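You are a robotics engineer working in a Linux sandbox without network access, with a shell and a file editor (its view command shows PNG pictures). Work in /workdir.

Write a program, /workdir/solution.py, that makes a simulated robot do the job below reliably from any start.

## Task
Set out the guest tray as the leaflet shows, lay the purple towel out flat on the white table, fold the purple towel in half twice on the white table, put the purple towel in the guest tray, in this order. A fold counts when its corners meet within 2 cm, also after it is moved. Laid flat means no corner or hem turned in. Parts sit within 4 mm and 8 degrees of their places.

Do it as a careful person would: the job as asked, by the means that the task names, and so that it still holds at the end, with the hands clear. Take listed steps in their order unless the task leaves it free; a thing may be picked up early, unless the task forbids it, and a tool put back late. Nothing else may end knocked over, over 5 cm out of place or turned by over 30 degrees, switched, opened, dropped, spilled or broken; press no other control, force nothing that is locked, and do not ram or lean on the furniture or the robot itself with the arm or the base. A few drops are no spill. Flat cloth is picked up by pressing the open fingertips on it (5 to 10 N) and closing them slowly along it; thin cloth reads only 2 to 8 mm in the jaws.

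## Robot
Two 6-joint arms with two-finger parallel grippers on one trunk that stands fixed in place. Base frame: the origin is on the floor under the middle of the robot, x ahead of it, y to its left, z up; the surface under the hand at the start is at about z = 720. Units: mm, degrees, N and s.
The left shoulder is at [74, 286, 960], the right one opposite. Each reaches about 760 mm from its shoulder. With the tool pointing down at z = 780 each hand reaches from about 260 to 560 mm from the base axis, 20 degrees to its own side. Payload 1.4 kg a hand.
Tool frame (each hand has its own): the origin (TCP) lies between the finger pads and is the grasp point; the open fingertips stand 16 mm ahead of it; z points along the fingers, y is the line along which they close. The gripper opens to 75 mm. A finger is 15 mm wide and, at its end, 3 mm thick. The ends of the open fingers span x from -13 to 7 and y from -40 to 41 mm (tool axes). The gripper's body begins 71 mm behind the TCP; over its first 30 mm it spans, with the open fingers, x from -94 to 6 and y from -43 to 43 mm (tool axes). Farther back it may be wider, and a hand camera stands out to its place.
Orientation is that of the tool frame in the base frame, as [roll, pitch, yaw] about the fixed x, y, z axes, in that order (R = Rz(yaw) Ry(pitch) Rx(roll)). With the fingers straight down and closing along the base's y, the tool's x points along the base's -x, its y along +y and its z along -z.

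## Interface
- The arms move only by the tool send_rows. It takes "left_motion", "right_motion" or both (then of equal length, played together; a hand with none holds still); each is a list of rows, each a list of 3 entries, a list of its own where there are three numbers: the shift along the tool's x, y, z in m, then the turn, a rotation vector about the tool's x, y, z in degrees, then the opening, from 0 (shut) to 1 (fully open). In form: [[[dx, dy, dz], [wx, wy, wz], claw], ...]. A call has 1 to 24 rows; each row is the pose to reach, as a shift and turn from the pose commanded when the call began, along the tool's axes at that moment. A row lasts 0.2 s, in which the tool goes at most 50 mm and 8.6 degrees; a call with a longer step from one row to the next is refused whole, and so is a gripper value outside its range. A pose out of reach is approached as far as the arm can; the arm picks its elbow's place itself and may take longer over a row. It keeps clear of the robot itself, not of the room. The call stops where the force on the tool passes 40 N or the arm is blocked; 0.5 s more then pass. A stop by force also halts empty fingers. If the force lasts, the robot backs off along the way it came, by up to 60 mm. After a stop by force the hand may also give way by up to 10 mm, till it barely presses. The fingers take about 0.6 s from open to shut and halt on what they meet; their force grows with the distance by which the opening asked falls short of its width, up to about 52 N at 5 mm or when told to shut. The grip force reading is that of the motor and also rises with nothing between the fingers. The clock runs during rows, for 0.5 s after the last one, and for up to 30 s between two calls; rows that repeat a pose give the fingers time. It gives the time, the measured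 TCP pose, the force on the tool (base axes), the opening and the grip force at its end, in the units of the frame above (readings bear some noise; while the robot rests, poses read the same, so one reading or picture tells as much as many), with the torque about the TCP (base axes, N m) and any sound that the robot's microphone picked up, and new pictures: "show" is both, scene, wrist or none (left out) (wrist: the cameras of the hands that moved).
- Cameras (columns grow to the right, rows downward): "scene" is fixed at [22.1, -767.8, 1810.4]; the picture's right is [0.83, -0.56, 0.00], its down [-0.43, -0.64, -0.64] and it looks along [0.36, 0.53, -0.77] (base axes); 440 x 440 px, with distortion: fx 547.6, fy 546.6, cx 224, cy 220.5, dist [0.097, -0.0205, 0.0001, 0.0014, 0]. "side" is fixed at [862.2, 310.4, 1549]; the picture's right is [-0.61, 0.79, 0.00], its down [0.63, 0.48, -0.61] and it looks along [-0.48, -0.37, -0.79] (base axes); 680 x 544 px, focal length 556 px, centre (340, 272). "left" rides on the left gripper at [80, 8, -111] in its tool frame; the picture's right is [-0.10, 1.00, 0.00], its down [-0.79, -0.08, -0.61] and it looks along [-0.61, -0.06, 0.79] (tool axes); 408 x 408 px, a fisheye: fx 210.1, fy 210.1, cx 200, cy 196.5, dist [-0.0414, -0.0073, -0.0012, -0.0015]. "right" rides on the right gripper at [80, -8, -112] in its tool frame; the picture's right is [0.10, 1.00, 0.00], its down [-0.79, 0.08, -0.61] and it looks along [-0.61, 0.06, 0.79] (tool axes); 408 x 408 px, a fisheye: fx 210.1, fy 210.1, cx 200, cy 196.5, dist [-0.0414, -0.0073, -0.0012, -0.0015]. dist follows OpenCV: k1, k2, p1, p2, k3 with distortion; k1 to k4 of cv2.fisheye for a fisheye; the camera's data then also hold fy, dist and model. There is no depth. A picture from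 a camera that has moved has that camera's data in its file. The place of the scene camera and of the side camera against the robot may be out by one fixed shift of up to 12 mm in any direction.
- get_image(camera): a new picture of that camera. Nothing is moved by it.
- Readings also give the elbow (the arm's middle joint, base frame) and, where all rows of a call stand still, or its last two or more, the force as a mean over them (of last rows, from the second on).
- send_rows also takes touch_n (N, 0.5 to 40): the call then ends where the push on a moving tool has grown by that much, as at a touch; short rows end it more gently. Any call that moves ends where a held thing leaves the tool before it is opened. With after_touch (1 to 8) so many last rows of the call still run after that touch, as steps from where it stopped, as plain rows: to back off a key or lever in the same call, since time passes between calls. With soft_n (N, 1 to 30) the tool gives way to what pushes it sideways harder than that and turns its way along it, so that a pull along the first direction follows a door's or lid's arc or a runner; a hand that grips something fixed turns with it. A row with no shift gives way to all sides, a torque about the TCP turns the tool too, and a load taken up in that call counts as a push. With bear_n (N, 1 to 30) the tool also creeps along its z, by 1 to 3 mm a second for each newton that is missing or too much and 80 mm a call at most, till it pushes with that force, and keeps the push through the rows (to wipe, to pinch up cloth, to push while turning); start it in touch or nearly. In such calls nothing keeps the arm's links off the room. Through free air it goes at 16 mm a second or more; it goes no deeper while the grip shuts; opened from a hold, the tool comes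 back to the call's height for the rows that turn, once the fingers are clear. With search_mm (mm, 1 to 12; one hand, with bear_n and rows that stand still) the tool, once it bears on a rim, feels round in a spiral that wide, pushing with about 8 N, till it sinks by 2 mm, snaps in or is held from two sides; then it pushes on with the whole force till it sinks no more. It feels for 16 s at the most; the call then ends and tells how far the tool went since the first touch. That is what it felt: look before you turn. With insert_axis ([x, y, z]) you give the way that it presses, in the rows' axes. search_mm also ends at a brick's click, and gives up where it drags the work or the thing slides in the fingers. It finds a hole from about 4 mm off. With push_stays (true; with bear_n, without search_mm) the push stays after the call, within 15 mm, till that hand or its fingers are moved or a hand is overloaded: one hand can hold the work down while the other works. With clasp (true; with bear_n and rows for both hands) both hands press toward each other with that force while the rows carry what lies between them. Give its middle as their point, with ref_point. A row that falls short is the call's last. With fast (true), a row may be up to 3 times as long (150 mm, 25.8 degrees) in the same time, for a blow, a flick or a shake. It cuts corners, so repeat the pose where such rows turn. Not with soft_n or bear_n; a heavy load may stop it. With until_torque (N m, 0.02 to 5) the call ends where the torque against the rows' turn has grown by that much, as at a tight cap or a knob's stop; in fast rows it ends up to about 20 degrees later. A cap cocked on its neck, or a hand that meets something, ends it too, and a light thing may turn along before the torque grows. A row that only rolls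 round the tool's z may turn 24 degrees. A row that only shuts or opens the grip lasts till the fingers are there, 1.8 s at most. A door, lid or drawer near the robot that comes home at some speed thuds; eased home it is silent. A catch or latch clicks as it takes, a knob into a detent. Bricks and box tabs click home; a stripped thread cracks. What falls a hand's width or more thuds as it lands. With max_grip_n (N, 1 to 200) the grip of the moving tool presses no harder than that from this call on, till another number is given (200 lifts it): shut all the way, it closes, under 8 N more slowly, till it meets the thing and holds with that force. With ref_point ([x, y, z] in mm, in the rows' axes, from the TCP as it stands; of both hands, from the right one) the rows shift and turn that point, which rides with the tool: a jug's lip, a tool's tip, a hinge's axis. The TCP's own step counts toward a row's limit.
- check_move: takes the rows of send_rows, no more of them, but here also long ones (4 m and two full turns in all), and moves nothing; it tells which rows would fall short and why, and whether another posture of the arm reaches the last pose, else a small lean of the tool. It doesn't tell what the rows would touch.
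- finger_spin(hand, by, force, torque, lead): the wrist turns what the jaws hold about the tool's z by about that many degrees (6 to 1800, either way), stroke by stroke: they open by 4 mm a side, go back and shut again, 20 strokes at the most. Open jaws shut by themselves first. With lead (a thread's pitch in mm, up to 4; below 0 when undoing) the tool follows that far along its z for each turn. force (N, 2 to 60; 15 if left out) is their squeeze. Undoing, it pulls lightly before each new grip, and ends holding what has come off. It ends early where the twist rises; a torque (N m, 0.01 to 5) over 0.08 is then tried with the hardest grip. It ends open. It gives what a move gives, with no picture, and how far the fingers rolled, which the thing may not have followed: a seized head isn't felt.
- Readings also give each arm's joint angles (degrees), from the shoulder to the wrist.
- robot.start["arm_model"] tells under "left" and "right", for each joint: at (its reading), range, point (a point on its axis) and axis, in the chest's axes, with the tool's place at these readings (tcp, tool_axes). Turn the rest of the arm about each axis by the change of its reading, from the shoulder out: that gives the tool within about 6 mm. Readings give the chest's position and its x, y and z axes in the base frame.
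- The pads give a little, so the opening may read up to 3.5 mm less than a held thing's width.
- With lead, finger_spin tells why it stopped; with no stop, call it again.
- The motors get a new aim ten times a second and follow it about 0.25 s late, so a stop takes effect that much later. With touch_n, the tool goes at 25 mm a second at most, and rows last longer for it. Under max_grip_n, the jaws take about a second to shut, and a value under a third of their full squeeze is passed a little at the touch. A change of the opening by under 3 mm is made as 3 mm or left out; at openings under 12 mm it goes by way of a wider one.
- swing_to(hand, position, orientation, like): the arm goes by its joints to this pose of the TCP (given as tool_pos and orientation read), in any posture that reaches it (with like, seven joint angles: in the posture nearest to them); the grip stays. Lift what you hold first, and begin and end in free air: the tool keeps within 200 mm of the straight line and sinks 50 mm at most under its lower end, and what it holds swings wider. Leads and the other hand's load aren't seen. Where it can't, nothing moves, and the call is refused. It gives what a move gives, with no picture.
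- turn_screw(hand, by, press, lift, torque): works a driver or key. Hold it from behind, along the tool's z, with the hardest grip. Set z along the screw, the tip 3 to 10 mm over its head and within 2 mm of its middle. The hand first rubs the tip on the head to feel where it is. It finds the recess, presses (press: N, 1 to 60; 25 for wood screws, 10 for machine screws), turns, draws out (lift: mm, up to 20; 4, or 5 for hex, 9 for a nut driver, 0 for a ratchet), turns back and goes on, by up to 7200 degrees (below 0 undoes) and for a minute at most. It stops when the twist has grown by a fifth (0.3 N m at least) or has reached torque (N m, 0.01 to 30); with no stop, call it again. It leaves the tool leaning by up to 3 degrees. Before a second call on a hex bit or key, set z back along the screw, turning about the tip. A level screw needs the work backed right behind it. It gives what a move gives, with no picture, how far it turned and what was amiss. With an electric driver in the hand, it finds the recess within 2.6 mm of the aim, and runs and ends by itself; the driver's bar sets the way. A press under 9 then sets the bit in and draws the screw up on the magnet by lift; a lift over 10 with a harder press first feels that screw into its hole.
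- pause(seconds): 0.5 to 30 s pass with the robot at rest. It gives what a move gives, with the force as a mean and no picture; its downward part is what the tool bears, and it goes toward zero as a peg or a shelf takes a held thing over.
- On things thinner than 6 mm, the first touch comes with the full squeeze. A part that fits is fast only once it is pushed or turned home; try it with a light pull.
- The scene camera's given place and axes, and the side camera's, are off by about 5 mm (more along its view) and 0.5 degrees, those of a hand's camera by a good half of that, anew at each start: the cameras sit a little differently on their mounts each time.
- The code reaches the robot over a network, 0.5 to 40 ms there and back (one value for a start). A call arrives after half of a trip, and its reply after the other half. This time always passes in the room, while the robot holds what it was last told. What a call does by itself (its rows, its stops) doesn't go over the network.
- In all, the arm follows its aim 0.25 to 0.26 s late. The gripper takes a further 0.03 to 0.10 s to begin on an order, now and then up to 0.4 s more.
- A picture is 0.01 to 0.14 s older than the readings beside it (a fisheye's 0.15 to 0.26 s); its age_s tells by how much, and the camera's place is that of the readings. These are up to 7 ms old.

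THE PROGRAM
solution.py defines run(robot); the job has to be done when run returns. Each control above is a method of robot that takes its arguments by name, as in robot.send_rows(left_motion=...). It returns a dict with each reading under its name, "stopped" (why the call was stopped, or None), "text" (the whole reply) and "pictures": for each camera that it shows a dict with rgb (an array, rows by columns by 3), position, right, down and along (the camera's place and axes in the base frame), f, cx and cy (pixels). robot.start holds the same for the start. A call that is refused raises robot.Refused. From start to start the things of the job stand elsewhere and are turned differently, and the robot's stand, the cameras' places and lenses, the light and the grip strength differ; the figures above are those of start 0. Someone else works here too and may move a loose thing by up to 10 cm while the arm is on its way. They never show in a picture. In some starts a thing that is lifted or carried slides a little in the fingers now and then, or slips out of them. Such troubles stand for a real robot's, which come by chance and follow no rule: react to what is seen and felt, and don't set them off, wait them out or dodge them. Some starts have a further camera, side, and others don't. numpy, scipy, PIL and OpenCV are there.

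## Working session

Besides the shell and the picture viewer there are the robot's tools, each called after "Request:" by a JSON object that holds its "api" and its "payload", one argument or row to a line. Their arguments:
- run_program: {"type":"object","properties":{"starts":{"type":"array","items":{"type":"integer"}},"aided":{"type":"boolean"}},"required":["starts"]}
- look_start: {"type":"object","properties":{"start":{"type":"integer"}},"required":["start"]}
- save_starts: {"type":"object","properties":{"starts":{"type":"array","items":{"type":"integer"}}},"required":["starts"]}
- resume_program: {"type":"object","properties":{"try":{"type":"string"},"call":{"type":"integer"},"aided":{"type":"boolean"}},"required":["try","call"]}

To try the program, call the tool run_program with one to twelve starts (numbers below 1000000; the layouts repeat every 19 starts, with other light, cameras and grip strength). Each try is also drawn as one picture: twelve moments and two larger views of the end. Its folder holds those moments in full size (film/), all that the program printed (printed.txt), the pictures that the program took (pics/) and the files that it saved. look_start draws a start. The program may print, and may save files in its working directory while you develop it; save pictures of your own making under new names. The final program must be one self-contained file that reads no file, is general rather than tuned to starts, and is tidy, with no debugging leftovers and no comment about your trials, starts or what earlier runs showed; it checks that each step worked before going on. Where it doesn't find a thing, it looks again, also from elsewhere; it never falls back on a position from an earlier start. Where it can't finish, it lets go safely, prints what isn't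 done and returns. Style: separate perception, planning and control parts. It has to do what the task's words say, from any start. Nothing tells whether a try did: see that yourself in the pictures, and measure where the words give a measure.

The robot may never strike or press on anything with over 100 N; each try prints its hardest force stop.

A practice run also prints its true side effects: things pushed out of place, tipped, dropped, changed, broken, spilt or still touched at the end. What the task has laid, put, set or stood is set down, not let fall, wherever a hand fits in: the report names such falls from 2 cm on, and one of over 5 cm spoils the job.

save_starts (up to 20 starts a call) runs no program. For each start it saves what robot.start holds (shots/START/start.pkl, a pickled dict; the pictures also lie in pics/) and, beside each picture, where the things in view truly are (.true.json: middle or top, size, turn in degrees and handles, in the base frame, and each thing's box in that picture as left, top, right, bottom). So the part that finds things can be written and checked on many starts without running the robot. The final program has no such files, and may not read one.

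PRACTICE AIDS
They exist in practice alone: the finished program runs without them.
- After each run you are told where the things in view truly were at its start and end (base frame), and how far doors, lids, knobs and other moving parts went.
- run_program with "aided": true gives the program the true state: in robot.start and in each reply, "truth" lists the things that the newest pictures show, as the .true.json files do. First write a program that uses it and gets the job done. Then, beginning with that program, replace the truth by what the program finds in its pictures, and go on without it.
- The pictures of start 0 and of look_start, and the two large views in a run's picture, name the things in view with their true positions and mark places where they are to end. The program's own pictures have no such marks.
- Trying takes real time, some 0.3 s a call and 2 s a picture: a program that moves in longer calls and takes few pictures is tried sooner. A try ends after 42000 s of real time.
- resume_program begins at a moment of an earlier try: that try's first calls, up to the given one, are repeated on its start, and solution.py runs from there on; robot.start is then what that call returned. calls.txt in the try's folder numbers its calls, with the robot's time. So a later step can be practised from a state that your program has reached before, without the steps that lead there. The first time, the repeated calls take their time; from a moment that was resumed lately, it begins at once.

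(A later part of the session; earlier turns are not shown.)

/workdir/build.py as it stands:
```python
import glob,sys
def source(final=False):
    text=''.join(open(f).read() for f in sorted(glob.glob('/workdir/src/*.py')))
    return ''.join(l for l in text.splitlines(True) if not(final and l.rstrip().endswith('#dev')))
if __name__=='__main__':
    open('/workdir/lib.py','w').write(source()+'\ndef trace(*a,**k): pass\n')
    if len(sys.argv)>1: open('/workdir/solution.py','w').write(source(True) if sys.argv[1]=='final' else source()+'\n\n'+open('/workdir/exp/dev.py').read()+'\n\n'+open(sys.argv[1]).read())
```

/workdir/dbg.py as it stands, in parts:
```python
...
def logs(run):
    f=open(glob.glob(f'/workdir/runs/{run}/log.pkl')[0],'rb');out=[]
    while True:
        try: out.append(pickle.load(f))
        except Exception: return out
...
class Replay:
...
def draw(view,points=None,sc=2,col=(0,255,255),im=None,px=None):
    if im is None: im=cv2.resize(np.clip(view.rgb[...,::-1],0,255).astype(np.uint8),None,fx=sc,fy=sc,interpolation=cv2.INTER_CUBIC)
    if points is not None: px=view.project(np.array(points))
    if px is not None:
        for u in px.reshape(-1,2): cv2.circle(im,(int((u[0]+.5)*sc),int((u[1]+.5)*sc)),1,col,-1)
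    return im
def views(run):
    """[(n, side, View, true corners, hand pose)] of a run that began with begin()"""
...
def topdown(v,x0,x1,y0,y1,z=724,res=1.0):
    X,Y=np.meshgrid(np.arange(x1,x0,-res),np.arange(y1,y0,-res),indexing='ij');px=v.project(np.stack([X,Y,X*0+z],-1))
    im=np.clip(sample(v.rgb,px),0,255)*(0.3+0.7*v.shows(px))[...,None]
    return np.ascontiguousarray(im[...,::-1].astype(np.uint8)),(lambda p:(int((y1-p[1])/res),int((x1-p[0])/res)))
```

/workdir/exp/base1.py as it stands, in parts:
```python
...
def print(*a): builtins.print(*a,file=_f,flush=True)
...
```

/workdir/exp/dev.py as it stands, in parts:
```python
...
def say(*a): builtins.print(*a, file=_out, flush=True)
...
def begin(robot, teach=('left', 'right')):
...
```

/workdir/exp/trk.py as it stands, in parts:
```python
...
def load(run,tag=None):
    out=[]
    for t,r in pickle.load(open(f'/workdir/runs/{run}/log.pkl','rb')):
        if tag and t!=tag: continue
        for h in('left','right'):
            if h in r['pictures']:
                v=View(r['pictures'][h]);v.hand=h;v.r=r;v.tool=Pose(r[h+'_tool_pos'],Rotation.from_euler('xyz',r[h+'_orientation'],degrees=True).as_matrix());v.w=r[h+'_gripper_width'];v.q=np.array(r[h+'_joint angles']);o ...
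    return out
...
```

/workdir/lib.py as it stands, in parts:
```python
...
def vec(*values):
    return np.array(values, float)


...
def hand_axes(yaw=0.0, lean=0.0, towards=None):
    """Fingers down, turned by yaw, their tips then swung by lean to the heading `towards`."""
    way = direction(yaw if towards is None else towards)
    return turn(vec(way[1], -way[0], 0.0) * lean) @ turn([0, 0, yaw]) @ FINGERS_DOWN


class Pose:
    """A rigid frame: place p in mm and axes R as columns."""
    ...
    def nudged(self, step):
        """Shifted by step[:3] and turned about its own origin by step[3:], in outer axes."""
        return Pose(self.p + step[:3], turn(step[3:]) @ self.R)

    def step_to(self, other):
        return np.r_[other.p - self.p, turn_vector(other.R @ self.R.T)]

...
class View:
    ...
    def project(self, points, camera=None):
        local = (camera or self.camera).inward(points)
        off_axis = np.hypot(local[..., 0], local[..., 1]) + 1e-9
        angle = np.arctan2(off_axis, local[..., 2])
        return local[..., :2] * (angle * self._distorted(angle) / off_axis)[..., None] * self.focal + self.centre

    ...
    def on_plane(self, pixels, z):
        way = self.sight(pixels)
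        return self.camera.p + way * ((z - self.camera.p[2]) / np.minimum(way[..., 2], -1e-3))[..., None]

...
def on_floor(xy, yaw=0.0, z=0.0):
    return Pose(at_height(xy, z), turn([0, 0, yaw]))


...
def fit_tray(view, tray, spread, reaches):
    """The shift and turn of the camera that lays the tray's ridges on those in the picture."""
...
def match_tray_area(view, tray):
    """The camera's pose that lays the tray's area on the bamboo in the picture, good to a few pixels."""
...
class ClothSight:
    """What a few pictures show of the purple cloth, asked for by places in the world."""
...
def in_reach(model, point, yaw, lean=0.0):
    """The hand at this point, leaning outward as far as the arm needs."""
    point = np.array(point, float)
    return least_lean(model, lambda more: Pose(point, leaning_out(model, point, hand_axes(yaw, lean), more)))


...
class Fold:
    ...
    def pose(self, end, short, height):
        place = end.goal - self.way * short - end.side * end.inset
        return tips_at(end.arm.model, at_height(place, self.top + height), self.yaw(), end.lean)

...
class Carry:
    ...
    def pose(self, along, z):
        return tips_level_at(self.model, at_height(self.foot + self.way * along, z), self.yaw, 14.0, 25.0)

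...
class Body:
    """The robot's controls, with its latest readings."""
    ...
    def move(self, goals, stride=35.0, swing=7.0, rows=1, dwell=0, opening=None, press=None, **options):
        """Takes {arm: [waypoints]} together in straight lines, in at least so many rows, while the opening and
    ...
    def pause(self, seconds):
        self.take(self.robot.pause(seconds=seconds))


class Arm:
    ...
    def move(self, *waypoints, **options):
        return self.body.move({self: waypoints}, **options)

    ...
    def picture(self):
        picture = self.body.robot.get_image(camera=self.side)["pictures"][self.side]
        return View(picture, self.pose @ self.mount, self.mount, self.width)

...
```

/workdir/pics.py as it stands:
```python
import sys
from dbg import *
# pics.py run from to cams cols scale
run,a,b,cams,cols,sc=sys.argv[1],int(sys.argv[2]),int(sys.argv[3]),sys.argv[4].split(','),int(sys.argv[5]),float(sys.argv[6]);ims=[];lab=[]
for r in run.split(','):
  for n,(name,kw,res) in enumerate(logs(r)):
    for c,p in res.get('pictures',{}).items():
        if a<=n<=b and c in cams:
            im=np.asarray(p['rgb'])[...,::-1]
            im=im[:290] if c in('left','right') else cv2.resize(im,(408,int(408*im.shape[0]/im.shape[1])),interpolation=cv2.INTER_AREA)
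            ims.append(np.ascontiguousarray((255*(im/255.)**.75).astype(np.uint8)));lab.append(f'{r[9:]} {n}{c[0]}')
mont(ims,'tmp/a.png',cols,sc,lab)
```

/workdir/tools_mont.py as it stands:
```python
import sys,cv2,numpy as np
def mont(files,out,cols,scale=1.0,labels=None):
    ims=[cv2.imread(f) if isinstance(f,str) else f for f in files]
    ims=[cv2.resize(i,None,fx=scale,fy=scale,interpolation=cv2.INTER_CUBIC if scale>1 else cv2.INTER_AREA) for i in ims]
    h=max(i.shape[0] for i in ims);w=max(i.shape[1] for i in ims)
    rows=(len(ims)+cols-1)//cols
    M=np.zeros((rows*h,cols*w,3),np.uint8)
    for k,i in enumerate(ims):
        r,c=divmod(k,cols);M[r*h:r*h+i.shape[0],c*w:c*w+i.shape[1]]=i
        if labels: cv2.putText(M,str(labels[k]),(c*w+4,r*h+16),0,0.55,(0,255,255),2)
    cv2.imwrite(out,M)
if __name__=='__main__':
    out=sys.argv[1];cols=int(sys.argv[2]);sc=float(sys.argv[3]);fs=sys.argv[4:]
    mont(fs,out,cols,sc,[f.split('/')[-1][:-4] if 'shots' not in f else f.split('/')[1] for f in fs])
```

```bash
cd /workdir && cat > t24.py <<'E'
from dbg import *
import sys
for run in sys.argv[1:]:
    log=logs(run);vs=views(run)
    rp=Replay(run);body=Body(rp)
    print(run,pickle.load(open(f'tmp/v_{run}.pkl','rb'))['left'][0].round(1))
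    for n,side,v,C,P in vs:
        if n<16 or n>31: continue
        pic=log[n][2]['pictures'][side];prev=log[n-1][2]
        print(n,side,'cam',v.camera.p,'given',np.array(pic['position']),'age',pic.get('age_s'),'tcp',np.array(prev['left_tool_pos']),np.array(prev['left_joint angles']),log[n][2].get('left_tool_pos'))
E
python t24.py 014_start2 014_start3
```

```text
014_start2 [ 0.9  1.   1.3  3.5  1.9 -0.6  0.2 -1.5  0.9 17.3  4.   1.3 -1.8 -0.4 -1.2  0.1 -0.3  0.1]
16 right cam [ 308.5 -155.9  950.7] given [ 305.2 -149.4  947.5] age 0.242 tcp [323.8 282.4 932.9] [  2.5  -4.5   0.  118.9  51.3  89.    4.4] None
19 left cam [ 259.2  227.7 1041.4] given [ 245.9  223.7 1035. ] age 0.206 tcp [335.4 211.6 930.5] [ 14.3   9.    0.  105.6  60.2  88.1  15.5] None
21 left cam [ 442.9  224.5 1031.1] given [ 430.9  223.3 1028.9] age 0.207 tcp [530.8 212.1 934.3] [ 9.  53.2  0.  36.7 79.3 88.1 10.8] None
28 left cam [ 261.1  225.6 1043.9] given [ 247.9  221.5 1037.6] age 0.216 tcp [334.4 209.8 930.8] [ 14.4  10.2   0.  104.3  61.7  87.5  15.9] None
30 left cam [ 440.9  227.3 1037.7] given [ 429.9  226.3 1034.8] age 0.208 tcp [529.9 214.8 942.1] [ 8.7 52.1  0.  37.1 79.4 88.2 10.4] None
014_start3 [ 0.2 -1.6  2.4 -2.3  1.3  0.4  0.7 -1.3  1.  -5.6 -0.3 -4.1 -0.7 -0.7 -3.3  0.1  0.1  0. ]
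16 right cam [ 310.5 -251.4  947.7] given [ 313.8 -252.8  948.6] age 0.159 tcp [330.3 249.6 933.4] [  9.5   3.7   0.  110.6  57.9  90.7   9.4] None
19 left cam [ 259.4  214.1 1041.5] given [ 262.   216.3 1048.2] age 0.203 tcp [337.9 206.7 933.2] [15.6 16.6  0.  96.6 69.  88.7 15.5] None
21 left cam [ 422.7  214.6 1030. ] given [ 423.2  217.6 1035.3] age 0.211 tcp [518.9 203.1 936.5] [10.5 53.2  0.  36.2 82.  88.5 10. ] None
28 left cam [ 423.8  216.  1027.3] given [ 424.5  219.3 1032.2] age 0.222 tcp [518.9 205.5 932.8] [10.3 54.1  0.  35.6 82.5 88.9  9.9] None
30 left cam [ 259.5  214.3 1042.8] given [ 262.3  216.3 1049.7] age 0.233 tcp [337.4 206.9 934.1] [15.5 16.8  0.  96.2 69.5 88.7 15.4] None
```

```bash
cd /workdir && cat > t25.py <<'E'
from dbg import *
import sys
ims=[]
for run,ns in (('014_start2',(19,21,30)),('014_start12',(19,21)),('014_start3',(21,))):
    for n,side,v,C,P in views(run):
        if n in ns: 
            im=draw(v,None,1)
            for u in v.project(C): cv2.circle(im,(int(u[0]),int(u[1])),3,(0,0,255),1)
            ims.append(im[:330])
mont(ims,'tmp/a.png',3,1.2)
E
python t25.py
```

```text
(no output)
```

View /workdir/tmp/a.png

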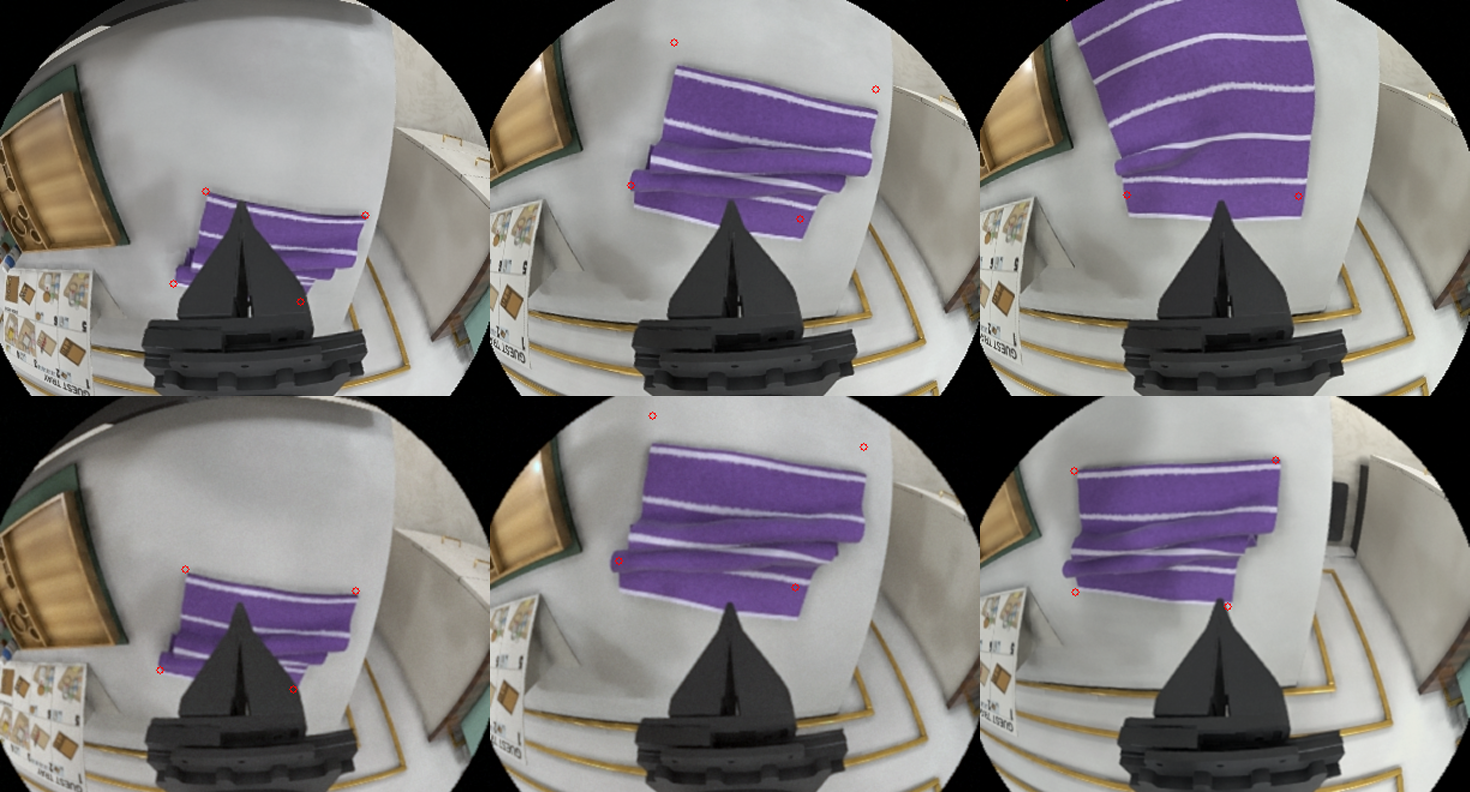

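```bash
cd /workdir && cat > t26.py <<'E'
from dbg import *
import sys
for run in ('014_start2','014_start12','014_start1','014_start5','014_start3','014_start15'):
    log=logs(run);T={t['name']:t for t in log[0][2]['truth']};tray=on_floor(T['bamboo guest tray']['centre'])
    for n,side,v,C,P in views(run):
        if 16<n<41:
            c0=v.camera;v.camera=match_tray_area(v,tray)
            for reaches in ((12, 9, 7, 5, 3, 2), (4, 3, 2, 2)):
                fit=fit_tray(v,tray,vec(60,60,60,10,10,10),reaches);v.camera=v.camera.nudged(fit.values)
            r=log[n-1][2];rows=log[n-1][1]['left_motion']
            if n<23 or run.endswith('t2'): print(run[4:],n,c0.step_to(v.camera),fit.agreeing,round(fit.share,2),np.array(r['left_joint angles']),np.array(r['left_force']),len(rows),round(r['clock']-[l[2]['clock'] for l in log[:n-1] if 'clock' in l[2]][-1],2))
E
python t26.py
```

```text
start2 19 [-8.4  1.   3.3 -0.1 -0.7  0.4] 239 0.86 [ 14.3   9.    0.  105.6  60.2  88.1  15.5] [-1.5  0.9 -0.6] 4 1.4
start2 21 [-13.9  -0.3  -5.5  -0.    3.    0.1] 52 0.96 [ 9.  53.2  0.  36.7 79.3 88.1 10.8] [-5.   0.4 -2.3] 8 2.2
start2 28 [-10.2  -1.    2.6  -0.3  -0.6   0.4] 252 0.85 [ 14.4  10.2   0.  104.3  61.7  87.5  15.9] [-0.7 -1.4 -0.1] 7 1.9
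start2 30 [-10.6   1.1  -4.7  -0.1   3.5  -0. ] 55 0.93 [ 8.7 52.1  0.  37.1 79.4 88.2 10.4] [-4.7  0.5 -2.4] 8 2.2
start2 38 [-9.4 -0.9  2.9 -0.3 -0.5  0.4] 249 0.85 [ 14.5   9.4   0.  105.   61.2  87.7  16.2] [-0.5 -0.7 -1.1] 8 2.2
start2 40 [-13.3   2.   -0.3   0.3   3.1   0.1] 64 0.96 [ 8.9 51.9  0.  38.2 79.7 88.2 10.6] [-4.4  0.6 -1. ] 8 2.2
start12 19 [-7.5  2.3  1.7 -0.1 -0.2  0.4] 198 0.71 [ 15.    9.1   0.  106.2  59.5  89.5  16.9] [-2.3  0.8 -0.7] 5 1.5
start12 21 [-12.2   5.6  -2.9   0.8   5.1  -0. ] 56 0.86 [ 9.5 52.7  0.  37.2 77.6 89.6 10.5] [-5.1  0.3 -1.9] 8 2.1
start1 19 [-5.2  2.9  6.1 -0.8 -0.8  0.6] 240 0.82 [  8.3   7.9   0.  106.4  60.7  90.5   5. ] [-2.   0.8 -0.4] 5 1.5
start1 21 [-13.8   3.   -5.5  -0.6   3.6   0.2] 53 0.96 [ 5.3 52.7  0.  37.  78.8 91.2  1.6] [-5.   0.5 -2.3] 8 2.2
start5 19 [-8.4  4.3  3.7 -0.5 -0.4  0.5] 198 0.84 [ 15.1  10.1   0.  104.4  61.   89.5  14.5] [-0.8  0.3 -0.5] 4 1.4
start5 21 [  4.1  79.7 -25.5  -8.8   4.5  -2.2] 65 0.66 [ 9.4 52.9  0.  37.3 80.7 89.1  8.4] [-4.3  1.5 -1.5] 8 2.1
start3 19 [-1.1  6.3  6.1 -0.7 -0.1  0.4] 157 0.87 [15.6 16.6  0.  96.6 69.  88.7 15.5] [-1.7  1.2 -0.1] 4 1.3
start3 21 [ 0.9 -6.5 -4.7 -0.8 -0.4 -0.2] 30 1.0 [10.5 53.2  0.  36.2 82.  88.5 10. ] [-2.4  0.4  0.3] 8 2.2
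start15 17 [-5.5  4.8  4.7 -0.4 -0.   0.4] 202 0.76 [13.9 15.4  0.  98.5 68.8 90.6 14.4] [-1.2  0.1 -0.6] 4 1.4
start15 19 [-3.4  2.1  7.4 -0.5 -1.6  0.1] 66 0.96 [ 9.1 54.4  0.  33.4 83.8 89.8  8.9] [-0.7 -0.4  0.4] 8 2.2
```

```bash
cd /workdir && ls runs/014_start2/film runs/014_start2 | head -40; ls exp; sed -n 1,60p exp/e10.py | cut -c1-220
```

```text
runs/014_start2:
calls.txt
film
film.png
log.pkl
out.txt
pics
printed.txt
solution.py

runs/014_start2/film:
00_0s.png
01_12s.png
02_24s.png
03_37s.png
04_49s.png
05_60s.png
06_71s.png
07_84s.png
08_98s.png
09_110s.png
10_124s.png
11_132s.png
__pycache__
base0.py
base1.py
cloth.py
cloth2.py
dev.py
e1.py
e10.py
e11.py
e2.py
e3.py
e4.py
e5.py
e6.py
e7.py
e8.py
e9.py
trk.py
exec(open('/workdir/exp/cloth2.py').read())
import re
def experiment(robot):
    rec, body, scene, L, R = begin(robot)
    R.opening = L.opening = 58
    body.move({R: [Pose((330, -200, 860), hand_axes(60, 10))], L: [Pose((400, 400, 860), hand_axes(0, 0))]})
    def check(paths):
        n = max(len(p) for p in paths.values()); kw = {}
        for a, p in paths.items():
            st = a.steps_to(p); st += [st[-1]] * (n - len(st))
            kw[a.side + '_motion'] = [[(s.p / 1000).tolist(), turn_vector(s.R).tolist(), 58 / 75] for s in st]
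        r = robot.check_move(**kw); return {k: v for k, v in r.items() if 'short' in k}
    def short(bad, side):
        for k, v in bad.items():
            if side in k:
                m = re.findall(r'short by ([\d.]+) mm', v); return float(m[-1]), ('b' if 'body' in v else '' if 'other arm' in v else 'r')
        return 0, ''
    def tp(arm, p, yaw, lean, tw=None): return tip_pose(vec(*p), yaw, lean, tw)
    said = 0
    if VARIANT < 2:
        y = (40, 140)[VARIANT]; x = 285
        LP = [(60, 0), (45, 0), (20, 0), (0, 0), (0, 15), (0, -15), (-30, 0), (-45, 0), (-45, 15), (-90, 0), (-90, 15), (-120, 0)]
        say('      L:', ' '.join(f'{a:4d}/{b:<3d}' for a, b in LP))
        for ra in ((90, 0), (90, 15), (90, 30), (60, 15), (45, 0), (45, 15), (45, 30), (20, 10), (0, 0), (0, -15), (120, 15), (135, 15, 45), (160, 15, 60)):
            PR = tp(R, (x, y, 735), *ra)
            if R.model.room(PR) < 2: say(ra, 'no reach'); continue
            out = []
            for la in LP:
                try:
                    pr = in_steps(R.pose, [PR], 200, 40); pl = [L.pose] * len(pr) + in_steps(L.pose, [tp(L, (x + 215, y + 190, 735), *la), tp(L, (x + 215, y, 735), *la), tp(L, (x + 60, y, 735), *la)], 250, 40)
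                    bad = check({R: pr, L: pl}); s, why = short(bad, 'left'); sr, wr = short(bad, 'right')
                    if said < 3 and bad: say(bad); said += 1
                    out.append(f'{60 + s:4.0f}{why + ("R" + wr if sr else ""):4s}')
                except Exception as e: out.append('   ?    ')
            say(f'{str(ra):12s}', ' '.join(out))
    elif VARIANT == 2:
        say('body limit (tip x)')
        for a, ps in ((L, ((90, 0), (90, 15), (90, -15), (90, -10, 0), (70, 0), (45, 0), (0, 0), (-45, 0), (-90, 0), (-135, 0))), (R, ((90, 0), (90, 15), (90, 30), (90, 15, 180), (135, 15), (60, 15), (45, 15), (45, 30), 
            for p in ps:
                out = []
                for y in ((120, 270, 380) if a is L else (-50, 40, 150)):
                    for z in (722, 800, 900):
                        try:
                            s, why = short(check({a: in_steps(a.pose, [tp(a, (330, y, z), *p), tp(a, (170, y, z), *p)], 200, 40)}), a.side); out.append(f'{170 + s:4.0f}{why:1s}')
                        except Exception as e: out.append('   ? ')
                    out.append('|')
                say(a.side, f'{str(p):14s}', ' '.join(out))
    else:
        say('side by side'); LP = [(90, 0), (70, 0), (45, 0), (0, 0), (-45, 0), (-90, 0), (-90, 15), (-90, 30), (-135, 0)]
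        say('      L:', ' '.join(f'{a:4d}/{b:<3d}' for a, b in LP))
        for x, y in ((280, 30), (440, 30)):
          for ra in ((90, 0), (90, 15), (90, 30), (45, 15), (135, 15)):
            PR = tp(R, (x, y, 735), *ra); out = []
            for la in LP:
                try:
                    pr = in_steps(R.pose, [PR], 200, 40); pl = [L.pose] * len(pr) + in_steps(L.pose, [tp(L, (x, y + 300, 735), *la), tp(L, (x, y + 60, 735), *la)], 250, 40)
                    bad = check({R: pr, L: pl}); s, why = short(bad, 'left'); sr, wr = short(bad, 'right'); out.append(f'{60 + s:4.0f}{why + ("R" + wr if sr else ""):4s}')
                except Exception as e: out.append('   ?    ')
            say(x, f'{str(ra):12s}', ' '.join(out))
    rec.mark('done')
```

View /workdir/runs/014_start2/film.png

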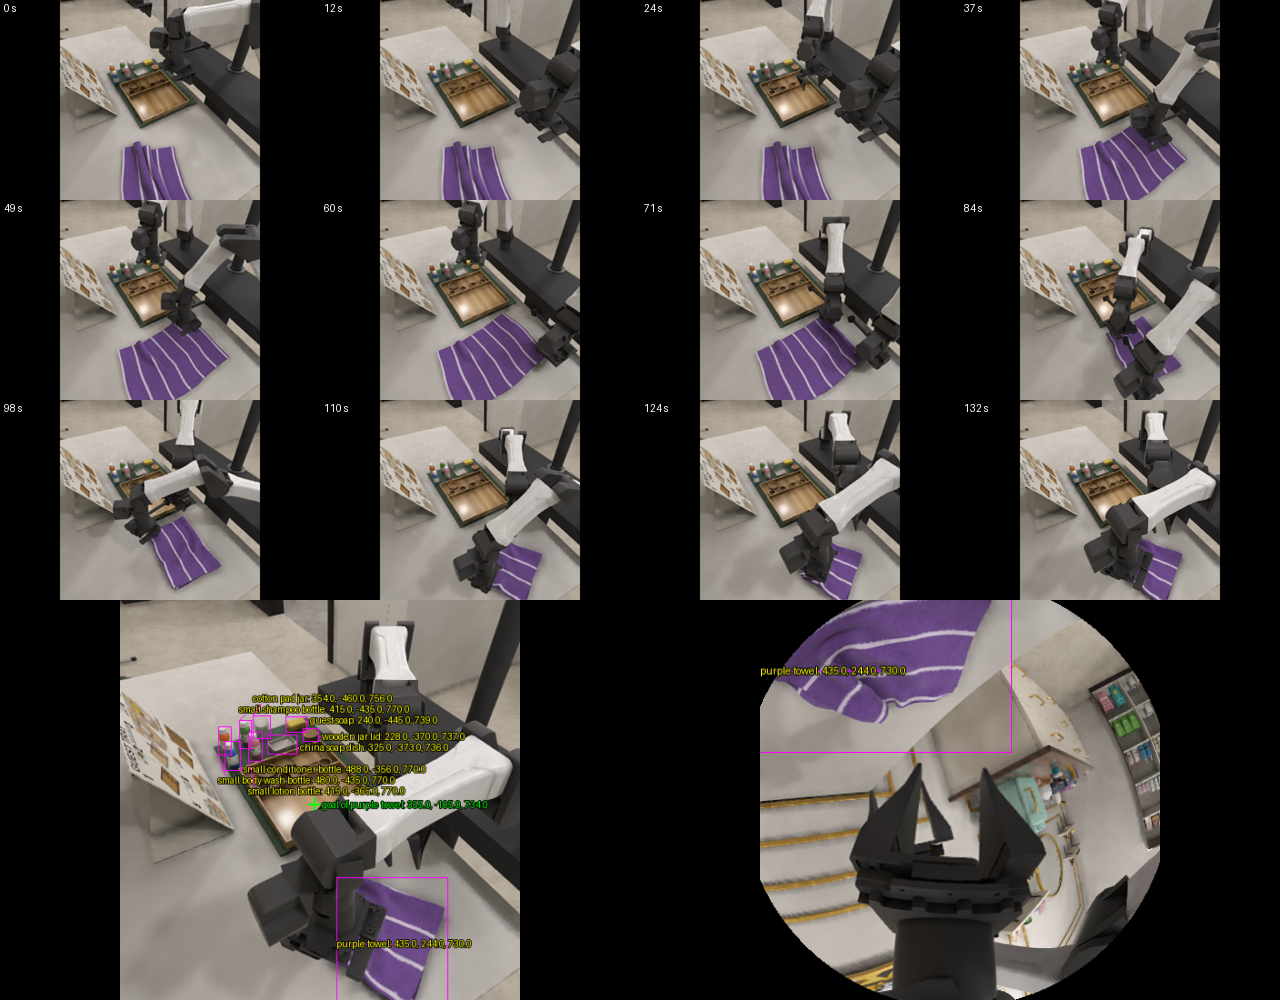

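```bash
cd /workdir && cat > t27.py <<'E'
from dbg import *
import sys,re,glob
run,tag=sys.argv[1],sys.argv[2];ims=[];lab=[]
box=list(map(float,sys.argv[3].split(','))) if len(sys.argv)>3 else (150,170)
for f in sorted(glob.glob(f'runs/{run}_start*/out.txt')):
    r=f.split('/')[1];m=[l for l in open(f) if 'TOWEL '+tag in l]
    if not m: continue
    N=int(m[0].split()[0][1:]);n,side,v,C,P=[x for x in views(r) if x[0]<=N and x[1]=='left'][-1]
    mask=ClothSight(v).layers[0][...,0]>.5;rr,cc=np.nonzero(mask);c=np.median(v.on_plane(np.c_[cc,rr],730),axis=0)
    im,px=topdown(v,c[0]-box[0],c[0]+box[0],c[1]-box[1],c[1]+box[1],730)
    for k,p in enumerate(C): cv2.circle(im,px(p),3,[(0,0,255),(0,255,255),(0,255,0),(255,255,0)][k],1)
    ims.append(im);lab.append(r[9:])
mont(ims,'tmp/a.png',4,1.1,lab)
E
python t27.py 014 FOLD1
```

```text
(no output)
```

View /workdir/tmp/a.png

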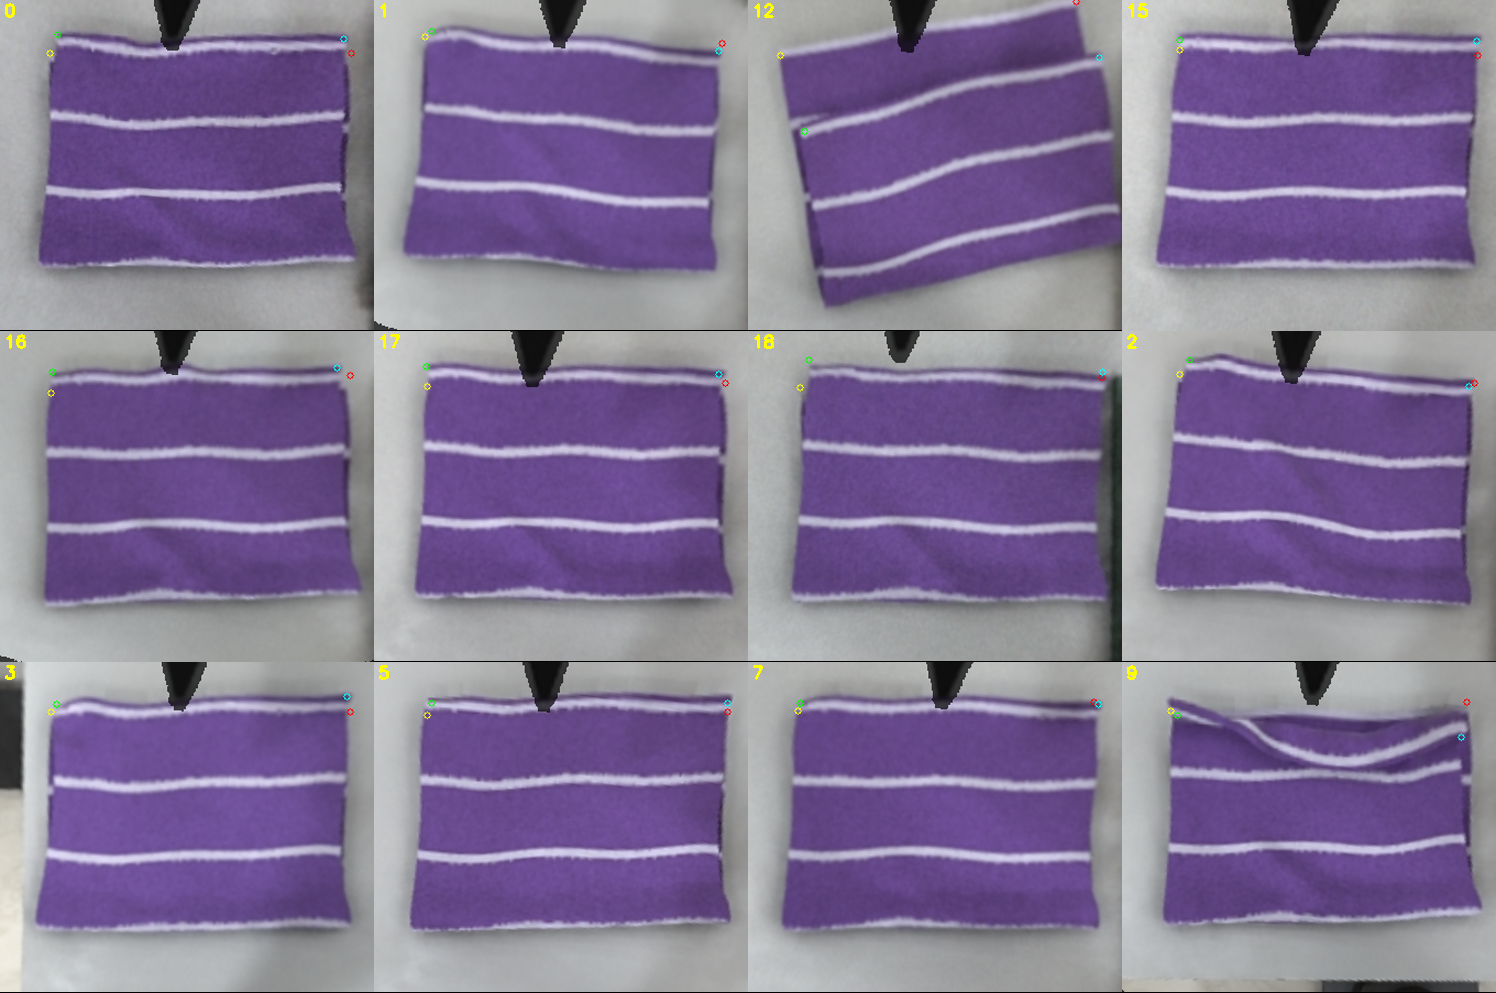

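```bash
cd /workdir && grep -A30 "TOWEL FLAT" runs/014_start12/out.txt | cut -c1-160 | head -24;  grep -A24 "TOWEL FLAT" runs/014_start9/out.txt | grep -E "short|pinch|press" | cut -c1-160; python pics.py 014_start17,014_start9 47 76 right,left 6 0.6
```

```text
#92 t=119 w=611 TOWEL FLAT [[664, 43, 726], [660, 314, 723], [248, 304, 725], [264, 30, 723]] sides [271 412 274 400] top 728.0 open 1.0
#95 t=126 w=633 corner [240,48] None TRUE [[664,43,726],[660,314,723],[248,304,725],[264,30,723]] 1.0
#96 t=126 w=634 corner [224,314] None TRUE [[664,43,726],[660,314,723],[248,304,725],[264,30,723]] 1.0
#99 t=130 w=655 pressed [251,67,720] [0,1,8] | [232,294,725] [-6,4,27] |
#102 t=134 w=701 pinched [261,66,722] [-3,0,10] 5.1 | [260,293,729] [-2,0,11] 2.8 |
#105 t=138 w=749 goal [497,62] [537,62]
#106 t=138 w=751 goal [487,328] [476,333] TRUE [[538,55,726],[527,325,723],[237,316,930],[254,44,937]] 0.72
#108 t=142 w=790 goal [537,62] [549,47]
#109 t=142 w=791 goal [476,333] None TRUE [[547,59,726],[502,329,723],[398,299,782],[455,36,797]] 0.58
#109 t=142 w=791 short right loop 30.3 stripe -3.6 tip 89 41 786 w 2.3
#109 t=142 w=791 short left loop 25.5 stripe -13.2 tip 80 25 781 w 2.8
#111 t=143 w=810 goal [549,47] [555,49]
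#112 t=143 w=811 goal [476,333] None TRUE [[551,60,726],[502,329,723],[419,303,741],[487,34,753]] 0.58
#112 t=143 w=811 short right loop 30.7 stripe -15.2 tip 67 31 742 w 2.3
#112 t=143 w=811 short left loop 29.5 stripe -14.5 tip 60 24 740 w 2.8
#117 t=154 w=851 survey [[552,68],[507,327],[267,285],[325,23]] [231,244] [267,263] TRUE [[551,60,726],[502,329,723],[433,307,731],[500,39,729]] 0.58
#117 t=154 w=851 TOWEL FOLD1 [[551, 60, 726], [502, 329, 723], [433, 307, 731], [500, 39, 729]] sides [273  72 276  55] top 748.0 open 0.58
#120 t=160 w=866 corner [325,24] [330,24] TRUE [[551,60,726],[502,329,723],[433,307,731],[500,39,729]] 0.58
#121 t=160 w=867 corner [552,69] [552,56] TRUE [[551,60,726],[502,329,723],[433,307,731],[500,39,729]] 0.58
   #124 t=163.0 stopped in row 4 (right hand): the force on the tool passed its limit at 44 N (the reading 
#124 t=163 w=901 pressed [375,32,744] [-2,-2,2] | [563,90,722] [1,2,0] |
#126 t=166 w=939 pinched [360,39,745] [-4,-7,9] 0.0 | [550,105,718] [4,6,9] 2.5 |
CRASH line 1369, in experiment line 1269, in fold_again line 1234, in fold line 1210, in take_edge <run_path>.Trouble: the towel's edge isn't in the fingers 
#46 t=65 w=275 pressed [286,161,722] [-3,-3,11] | [263,393,721] [-2,0,9] |
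#48 t=69 w=319 pinched [302,166,722] [-1,0,8] 4.2 | [284,396,722] [-2,0,7] 5.0 |
#55 t=76 w=417 short right loop 7.3 stripe 9.4 tip 83 21 791 w 4.2
#55 t=76 w=417 short left loop 19.4 stripe 21.4 tip 83 15 784 w 5.0
#58 t=78 w=436 short right loop 12.4 stripe 6.7 tip 76 17 775 w 4.2
#58 t=78 w=436 short left loop 4.0 stripe 7.6 tip 62 20 782 w 5.0
#61 t=79 w=456 short right loop -5.7 stripe -3.6 tip 68 22 791 w 4.2
#61 t=79 w=456 short left loop -0.4 stripe -1.6 tip 55 19 783 w 5.0
#64 t=80 w=482 short right loop -8.7 stripe -8.1 tip 47 21 746 w 4.2
#64 t=80 w=482 short left loop -7.2 stripe -6.9 tip 35 20 740 w 5.0
```

View /workdir/tmp/a.png

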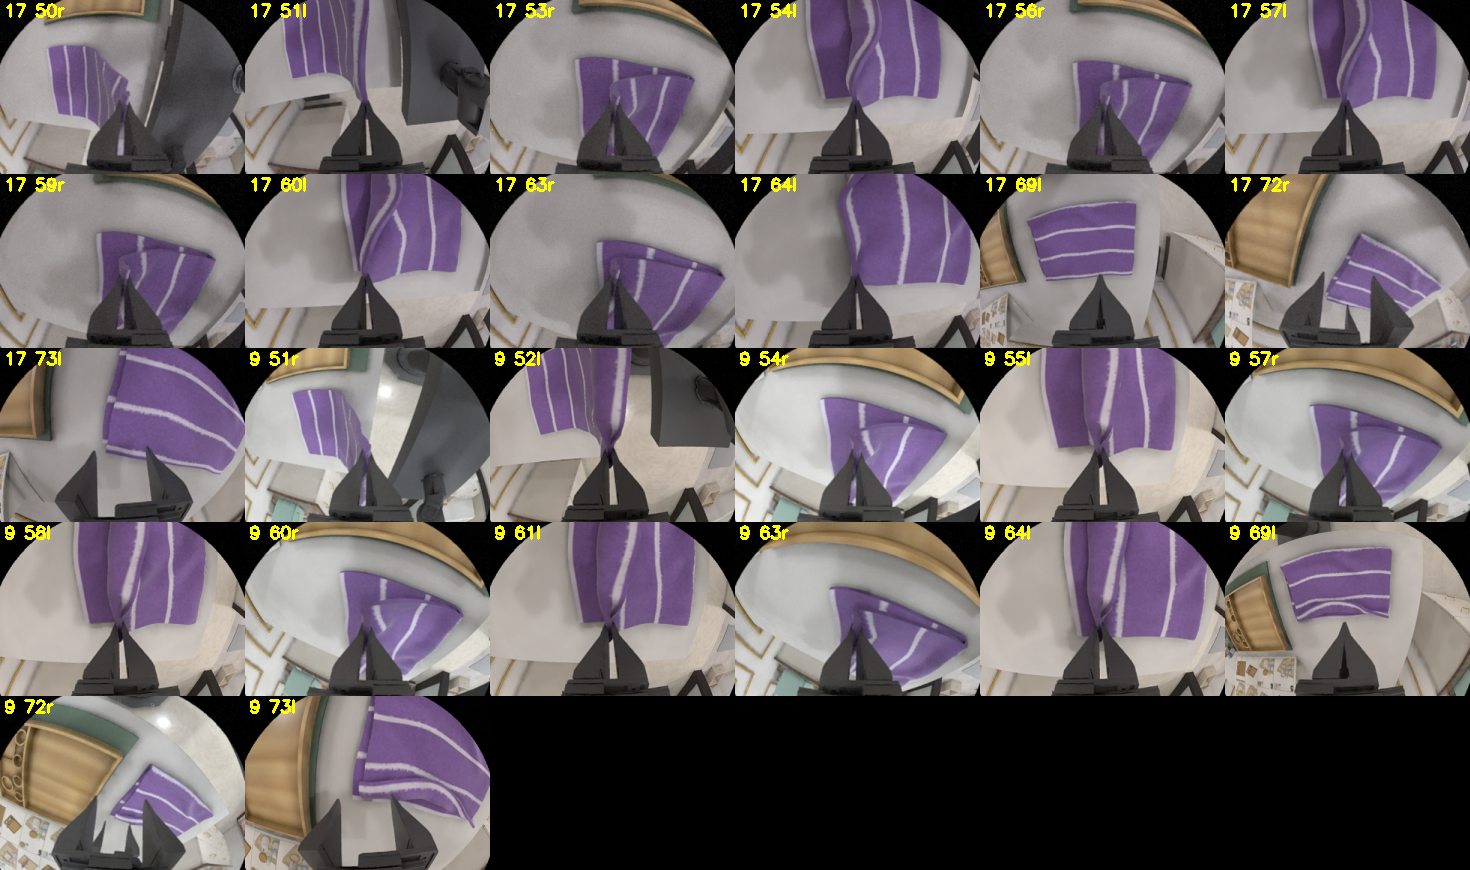

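```bash
cd /workdir && for f in runs/013_*/out.txt; do grep -A12 "side by side" $f; done; grep -A16 "body limit" runs/013_*/out.txt | cut -d- -f2- | cut -c1-110
```

```text
runs/013_start45/out.txt:body limit (tip x)
left (90, 0)         299r  299r  298r |  213b  212b  178b |  214b  212b  170  |
left (90, 15)        183r  182r  182r |  214b  214b  170  |  214b  214b  170  |
left (90, -15)       220r  220r  219r |  213b  215b  179b |  215b  212b  170  |
left (90, -10, 0)    258r  258r  258r |  200b  199b  170  |  203b  200b  170  |
left (70, 0)         214b  208b  170  |  209b  208b  170  |  214b  208b  170  |
left (45, 0)         244b  200b  170  |  242b  199b  170  |  243b  200b  170  |
left (0, 0)          260b  170   170  |  257b  217b  187b |  259b  170   170  |
left (-45, 0)        228b  201b  170  |  226b  200b  170  |  209b  200b  170  |
left (-90, 0)        217b  214b  170  |  214b  214b  170  |  214b  212b  182b |
left (-135, 0)       267b  245b  170  |  177r  174r  175r |  198r  187r  187r |
right (90, 0)         224b  215b  170  |  223b  215b  170  |  227b  215b  170  |
right (90, 15)        222b  210b  170  |  223b  210b  170  |  225b  212b  170  |
right (90, 30)        221b  213b  170  |  223b  215b  170  |  225b  215b  170  |
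right (90, 15, 180)   204b  196b  170  |  205b  196b  170  |  208b  199b  170  |
right (135, 15)       251b  214b  170  |  253b  216b  170  |  255b  216b  170  |
right (60, 15)        224b  216b  170  |  223b  217b  170  |  225b  217b  170  |
```

```bash
cd /workdir && ls -d runs/01[23]*; for f in runs/013_*/out.txt; do echo $f; grep -v "^{" $f | grep -vE "^(left|right) \(" | cut -c1-150; done
```

```text
runs/012_start2
runs/012_start21
runs/012_start40
runs/012_start59
runs/013_start45
runs/013_start7
runs/013_start45/out.txt
#16 t=23 w=81 taught [-0.  -0.7  2.  -0.7  0.3  1.8  0.5 -1.3  1.   0.9  0.8  3.5 -0.2  0.   0.5  0.4 -0.1 -0.2] [-1.2 -0.4 -0.1  0.5 -1.3  3.   0.7 -
body limit (tip x)
#17 t=25 w=149 done
runs/013_start7/out.txt
#16 t=24 w=93 taught [-0.5 -0.3  0.2  0.9  0.1  1.6  0.2 -1.3  1.2 -3.9  0.4 -6.6 -1.4 -1.5 -1.2  0.2 -0.3 -0.1] [-1.3 -0.4 -0.3  0.7 -1.4  3.   0.7 -
      L:   60/0     45/0     20/0      0/0      0/15     0/-15  -30/0    -45/0    -45/15   -90/0    -90/15  -120/0  
(90, 0)        69       72       78       86      111       82      107      109      111      112      101      100    
(90, 15)       76       65       95       60       99       87       72       70      104       72       91      108    
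(90, 30)       76       90       64       60      119       60       67       73      120      103      110      124    
(60, 15)       75       64       94       75       98       88       73       72      102       70       90      104    
(45, 0)       101       74       79       86      146       98      107      108      146      112      136       95    
(45, 15)       73       60       89       76       96       88       73       72      100       70       89      102    
(45, 30)       60       60       60       60       77       60       60       60       79       60       70       70    
(20, 10)       81       70       99       89      110      104       73       75      110       84      100       70    
(0, 0)        114       99      145      148      154      140       82       84      153       89      144       70    
(0, -15)      208      208      183      151      137      133       97       83       63      103      205      121    
(120, 15)      72       60       91       60       99       85       69       71       99       80       91       67    
(135, 15, 45)   60Rb     60Rb     60Rb     60Rb     60Rb     60Rb     60Rb     60Rb     60Rb     65Rb     60Rb     76Rb  
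(160, 15, 60)   60       60       60       60       60       60       67       76       60      104       60      126    
#17 t=26 w=188 done
```

```bash
cd /workdir && for f in runs/012_start59/out.txt runs/012_start2/out.txt; do echo $f; grep -v "^{" $f | grep -vE "^(left|right) \(|taught" | cut -c1-150 | head -14; done; diff runs/012_start59/solution.py runs/013_start7/solution.py | cut -c1-200 | head -20
```

```text
runs/012_start59/out.txt
side by side
      L:   90/0     70/0     45/0      0/0    -45/0    -90/0    -90/15   -90/30  -135/0  
280 (90, 0)       204      159      147      175      211      231      182      155       80r   
280 (90, 15)      128      105       96      125      160      194      140       92       80r   
280 (90, 30)      122r      60       60       78      121      160      105       60       80r   
280 (45, 15)      128      109       96      121      160      191      139       89       80r   
280 (135, 15)     135      108      101      137      164      198      148       97       80r   
440 (90, 0)       179      157      134      174      197      226      175      123       75r   
440 (90, 15)      124      104       90      119      151      182      129       81       75r   
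440 (90, 30)       86       60       60       68      109      137       88       60       75r   
440 (45, 15)      124      106       87      122      148      179      126       78       75r   
440 (135, 15)     131      110       97      121      161      188      136       87       75r   
#17 t=26 w=139 done
runs/012_start2/out.txt
      L:   60/0     45/0     20/0      0/0      0/15     0/-15  -30/0    -45/0    -45/15   -90/0    -90/15  -120/0  
(90, 0)        78       70       63       71      121       88       89       91      121       92      111       74    
(90, 15)       88       78      102      110      113       97       60       60      118       97      104      118    
(90, 30)       78      106      113       72      127       60       77       83      129      110      120      135    
(60, 15)       87       77      102      110      113       99       60       60      118       93      105      114    
(45, 0)       111      105       63       71      157       68       87       91      157       89      146       65    
(45, 15)       87       76      105      107      112      100       60       60      116       92      103      114    
(45, 30)       60       65       82       60       89       60       60       60       91       60       81       82    
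(20, 10)       97Rb     91Rb    119Rb    107Rb    127Rb    114Rb     75Rb     85Rb    131Rb     63Rb    113Rb    139Rb  
(0, 0)        132      117      156      163      166      159       66       69      164       65      154      187    
(0, -15)      212      213      187      155      143      140      107       79       74       91      210      198    
(120, 15)      86       73      100      107      109       96       60       70      113      104      101      125    
(135, 15, 45)   60Rb     60Rb     60Rb     60Rb     60Rb     60Rb     60Rb     60Rb     60Rb     60Rb     60Rb     60Rb  
(160, 15, 60)   60Rb     60Rb     60Rb     60Rb     60Rb     60Rb     60Rb     60Rb     60Rb     60Rb     60Rb     70Rb  
```

```bash
cd /workdir
cat > exp/e12.py <<'E'
def experiment(robot):
    rec,body,scene,L,R=begin(robot,('left',))
    y=scene.tray.p[1]+300
    def look(tag):
        v=L.picture();c0=v.camera;v.camera=match_tray_area(v,scene.tray)
        for reaches in ((12, 9, 7, 5, 3, 2), (4, 3, 2, 2)):
            fit=fit_tray(v,scene.tray,vec(60,60,60,10,10,10),reaches);v.camera=v.camera.nudged(fit.values)
        say(tag,c0.step_to(v.camera),fit.agreeing,L.joints,'lean',round(math.degrees(math.asin(L.pose.R[0,2])),1),L.force,np.array(body.readings['left_wrist_torque'])*100)
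    L.move(in_reach(L.model,(340,y,930),0),opening=0,dwell=2);look('near')
    L.move(in_reach(L.model,(500,y,930),0),opening=0,dwell=2);look('far')
    body.pause(1.5);look('paused')
    for lean in (-20,-10,-5,0,5,10,15,20,30,15,10,5,0,-10):
        L.move(Pose((380,y-30,900),hand_axes(0,lean)),dwell=2);look(f'lean {lean}')
    for lean in (-20,-10,0,10,20,30):
        L.move(Pose((380,y-60,900),hand_axes(-90,lean,0)),dwell=2);look(f'yaw-90 lean {lean}')
E
python build.py exp/e12.py
```

```text
(no output)
```

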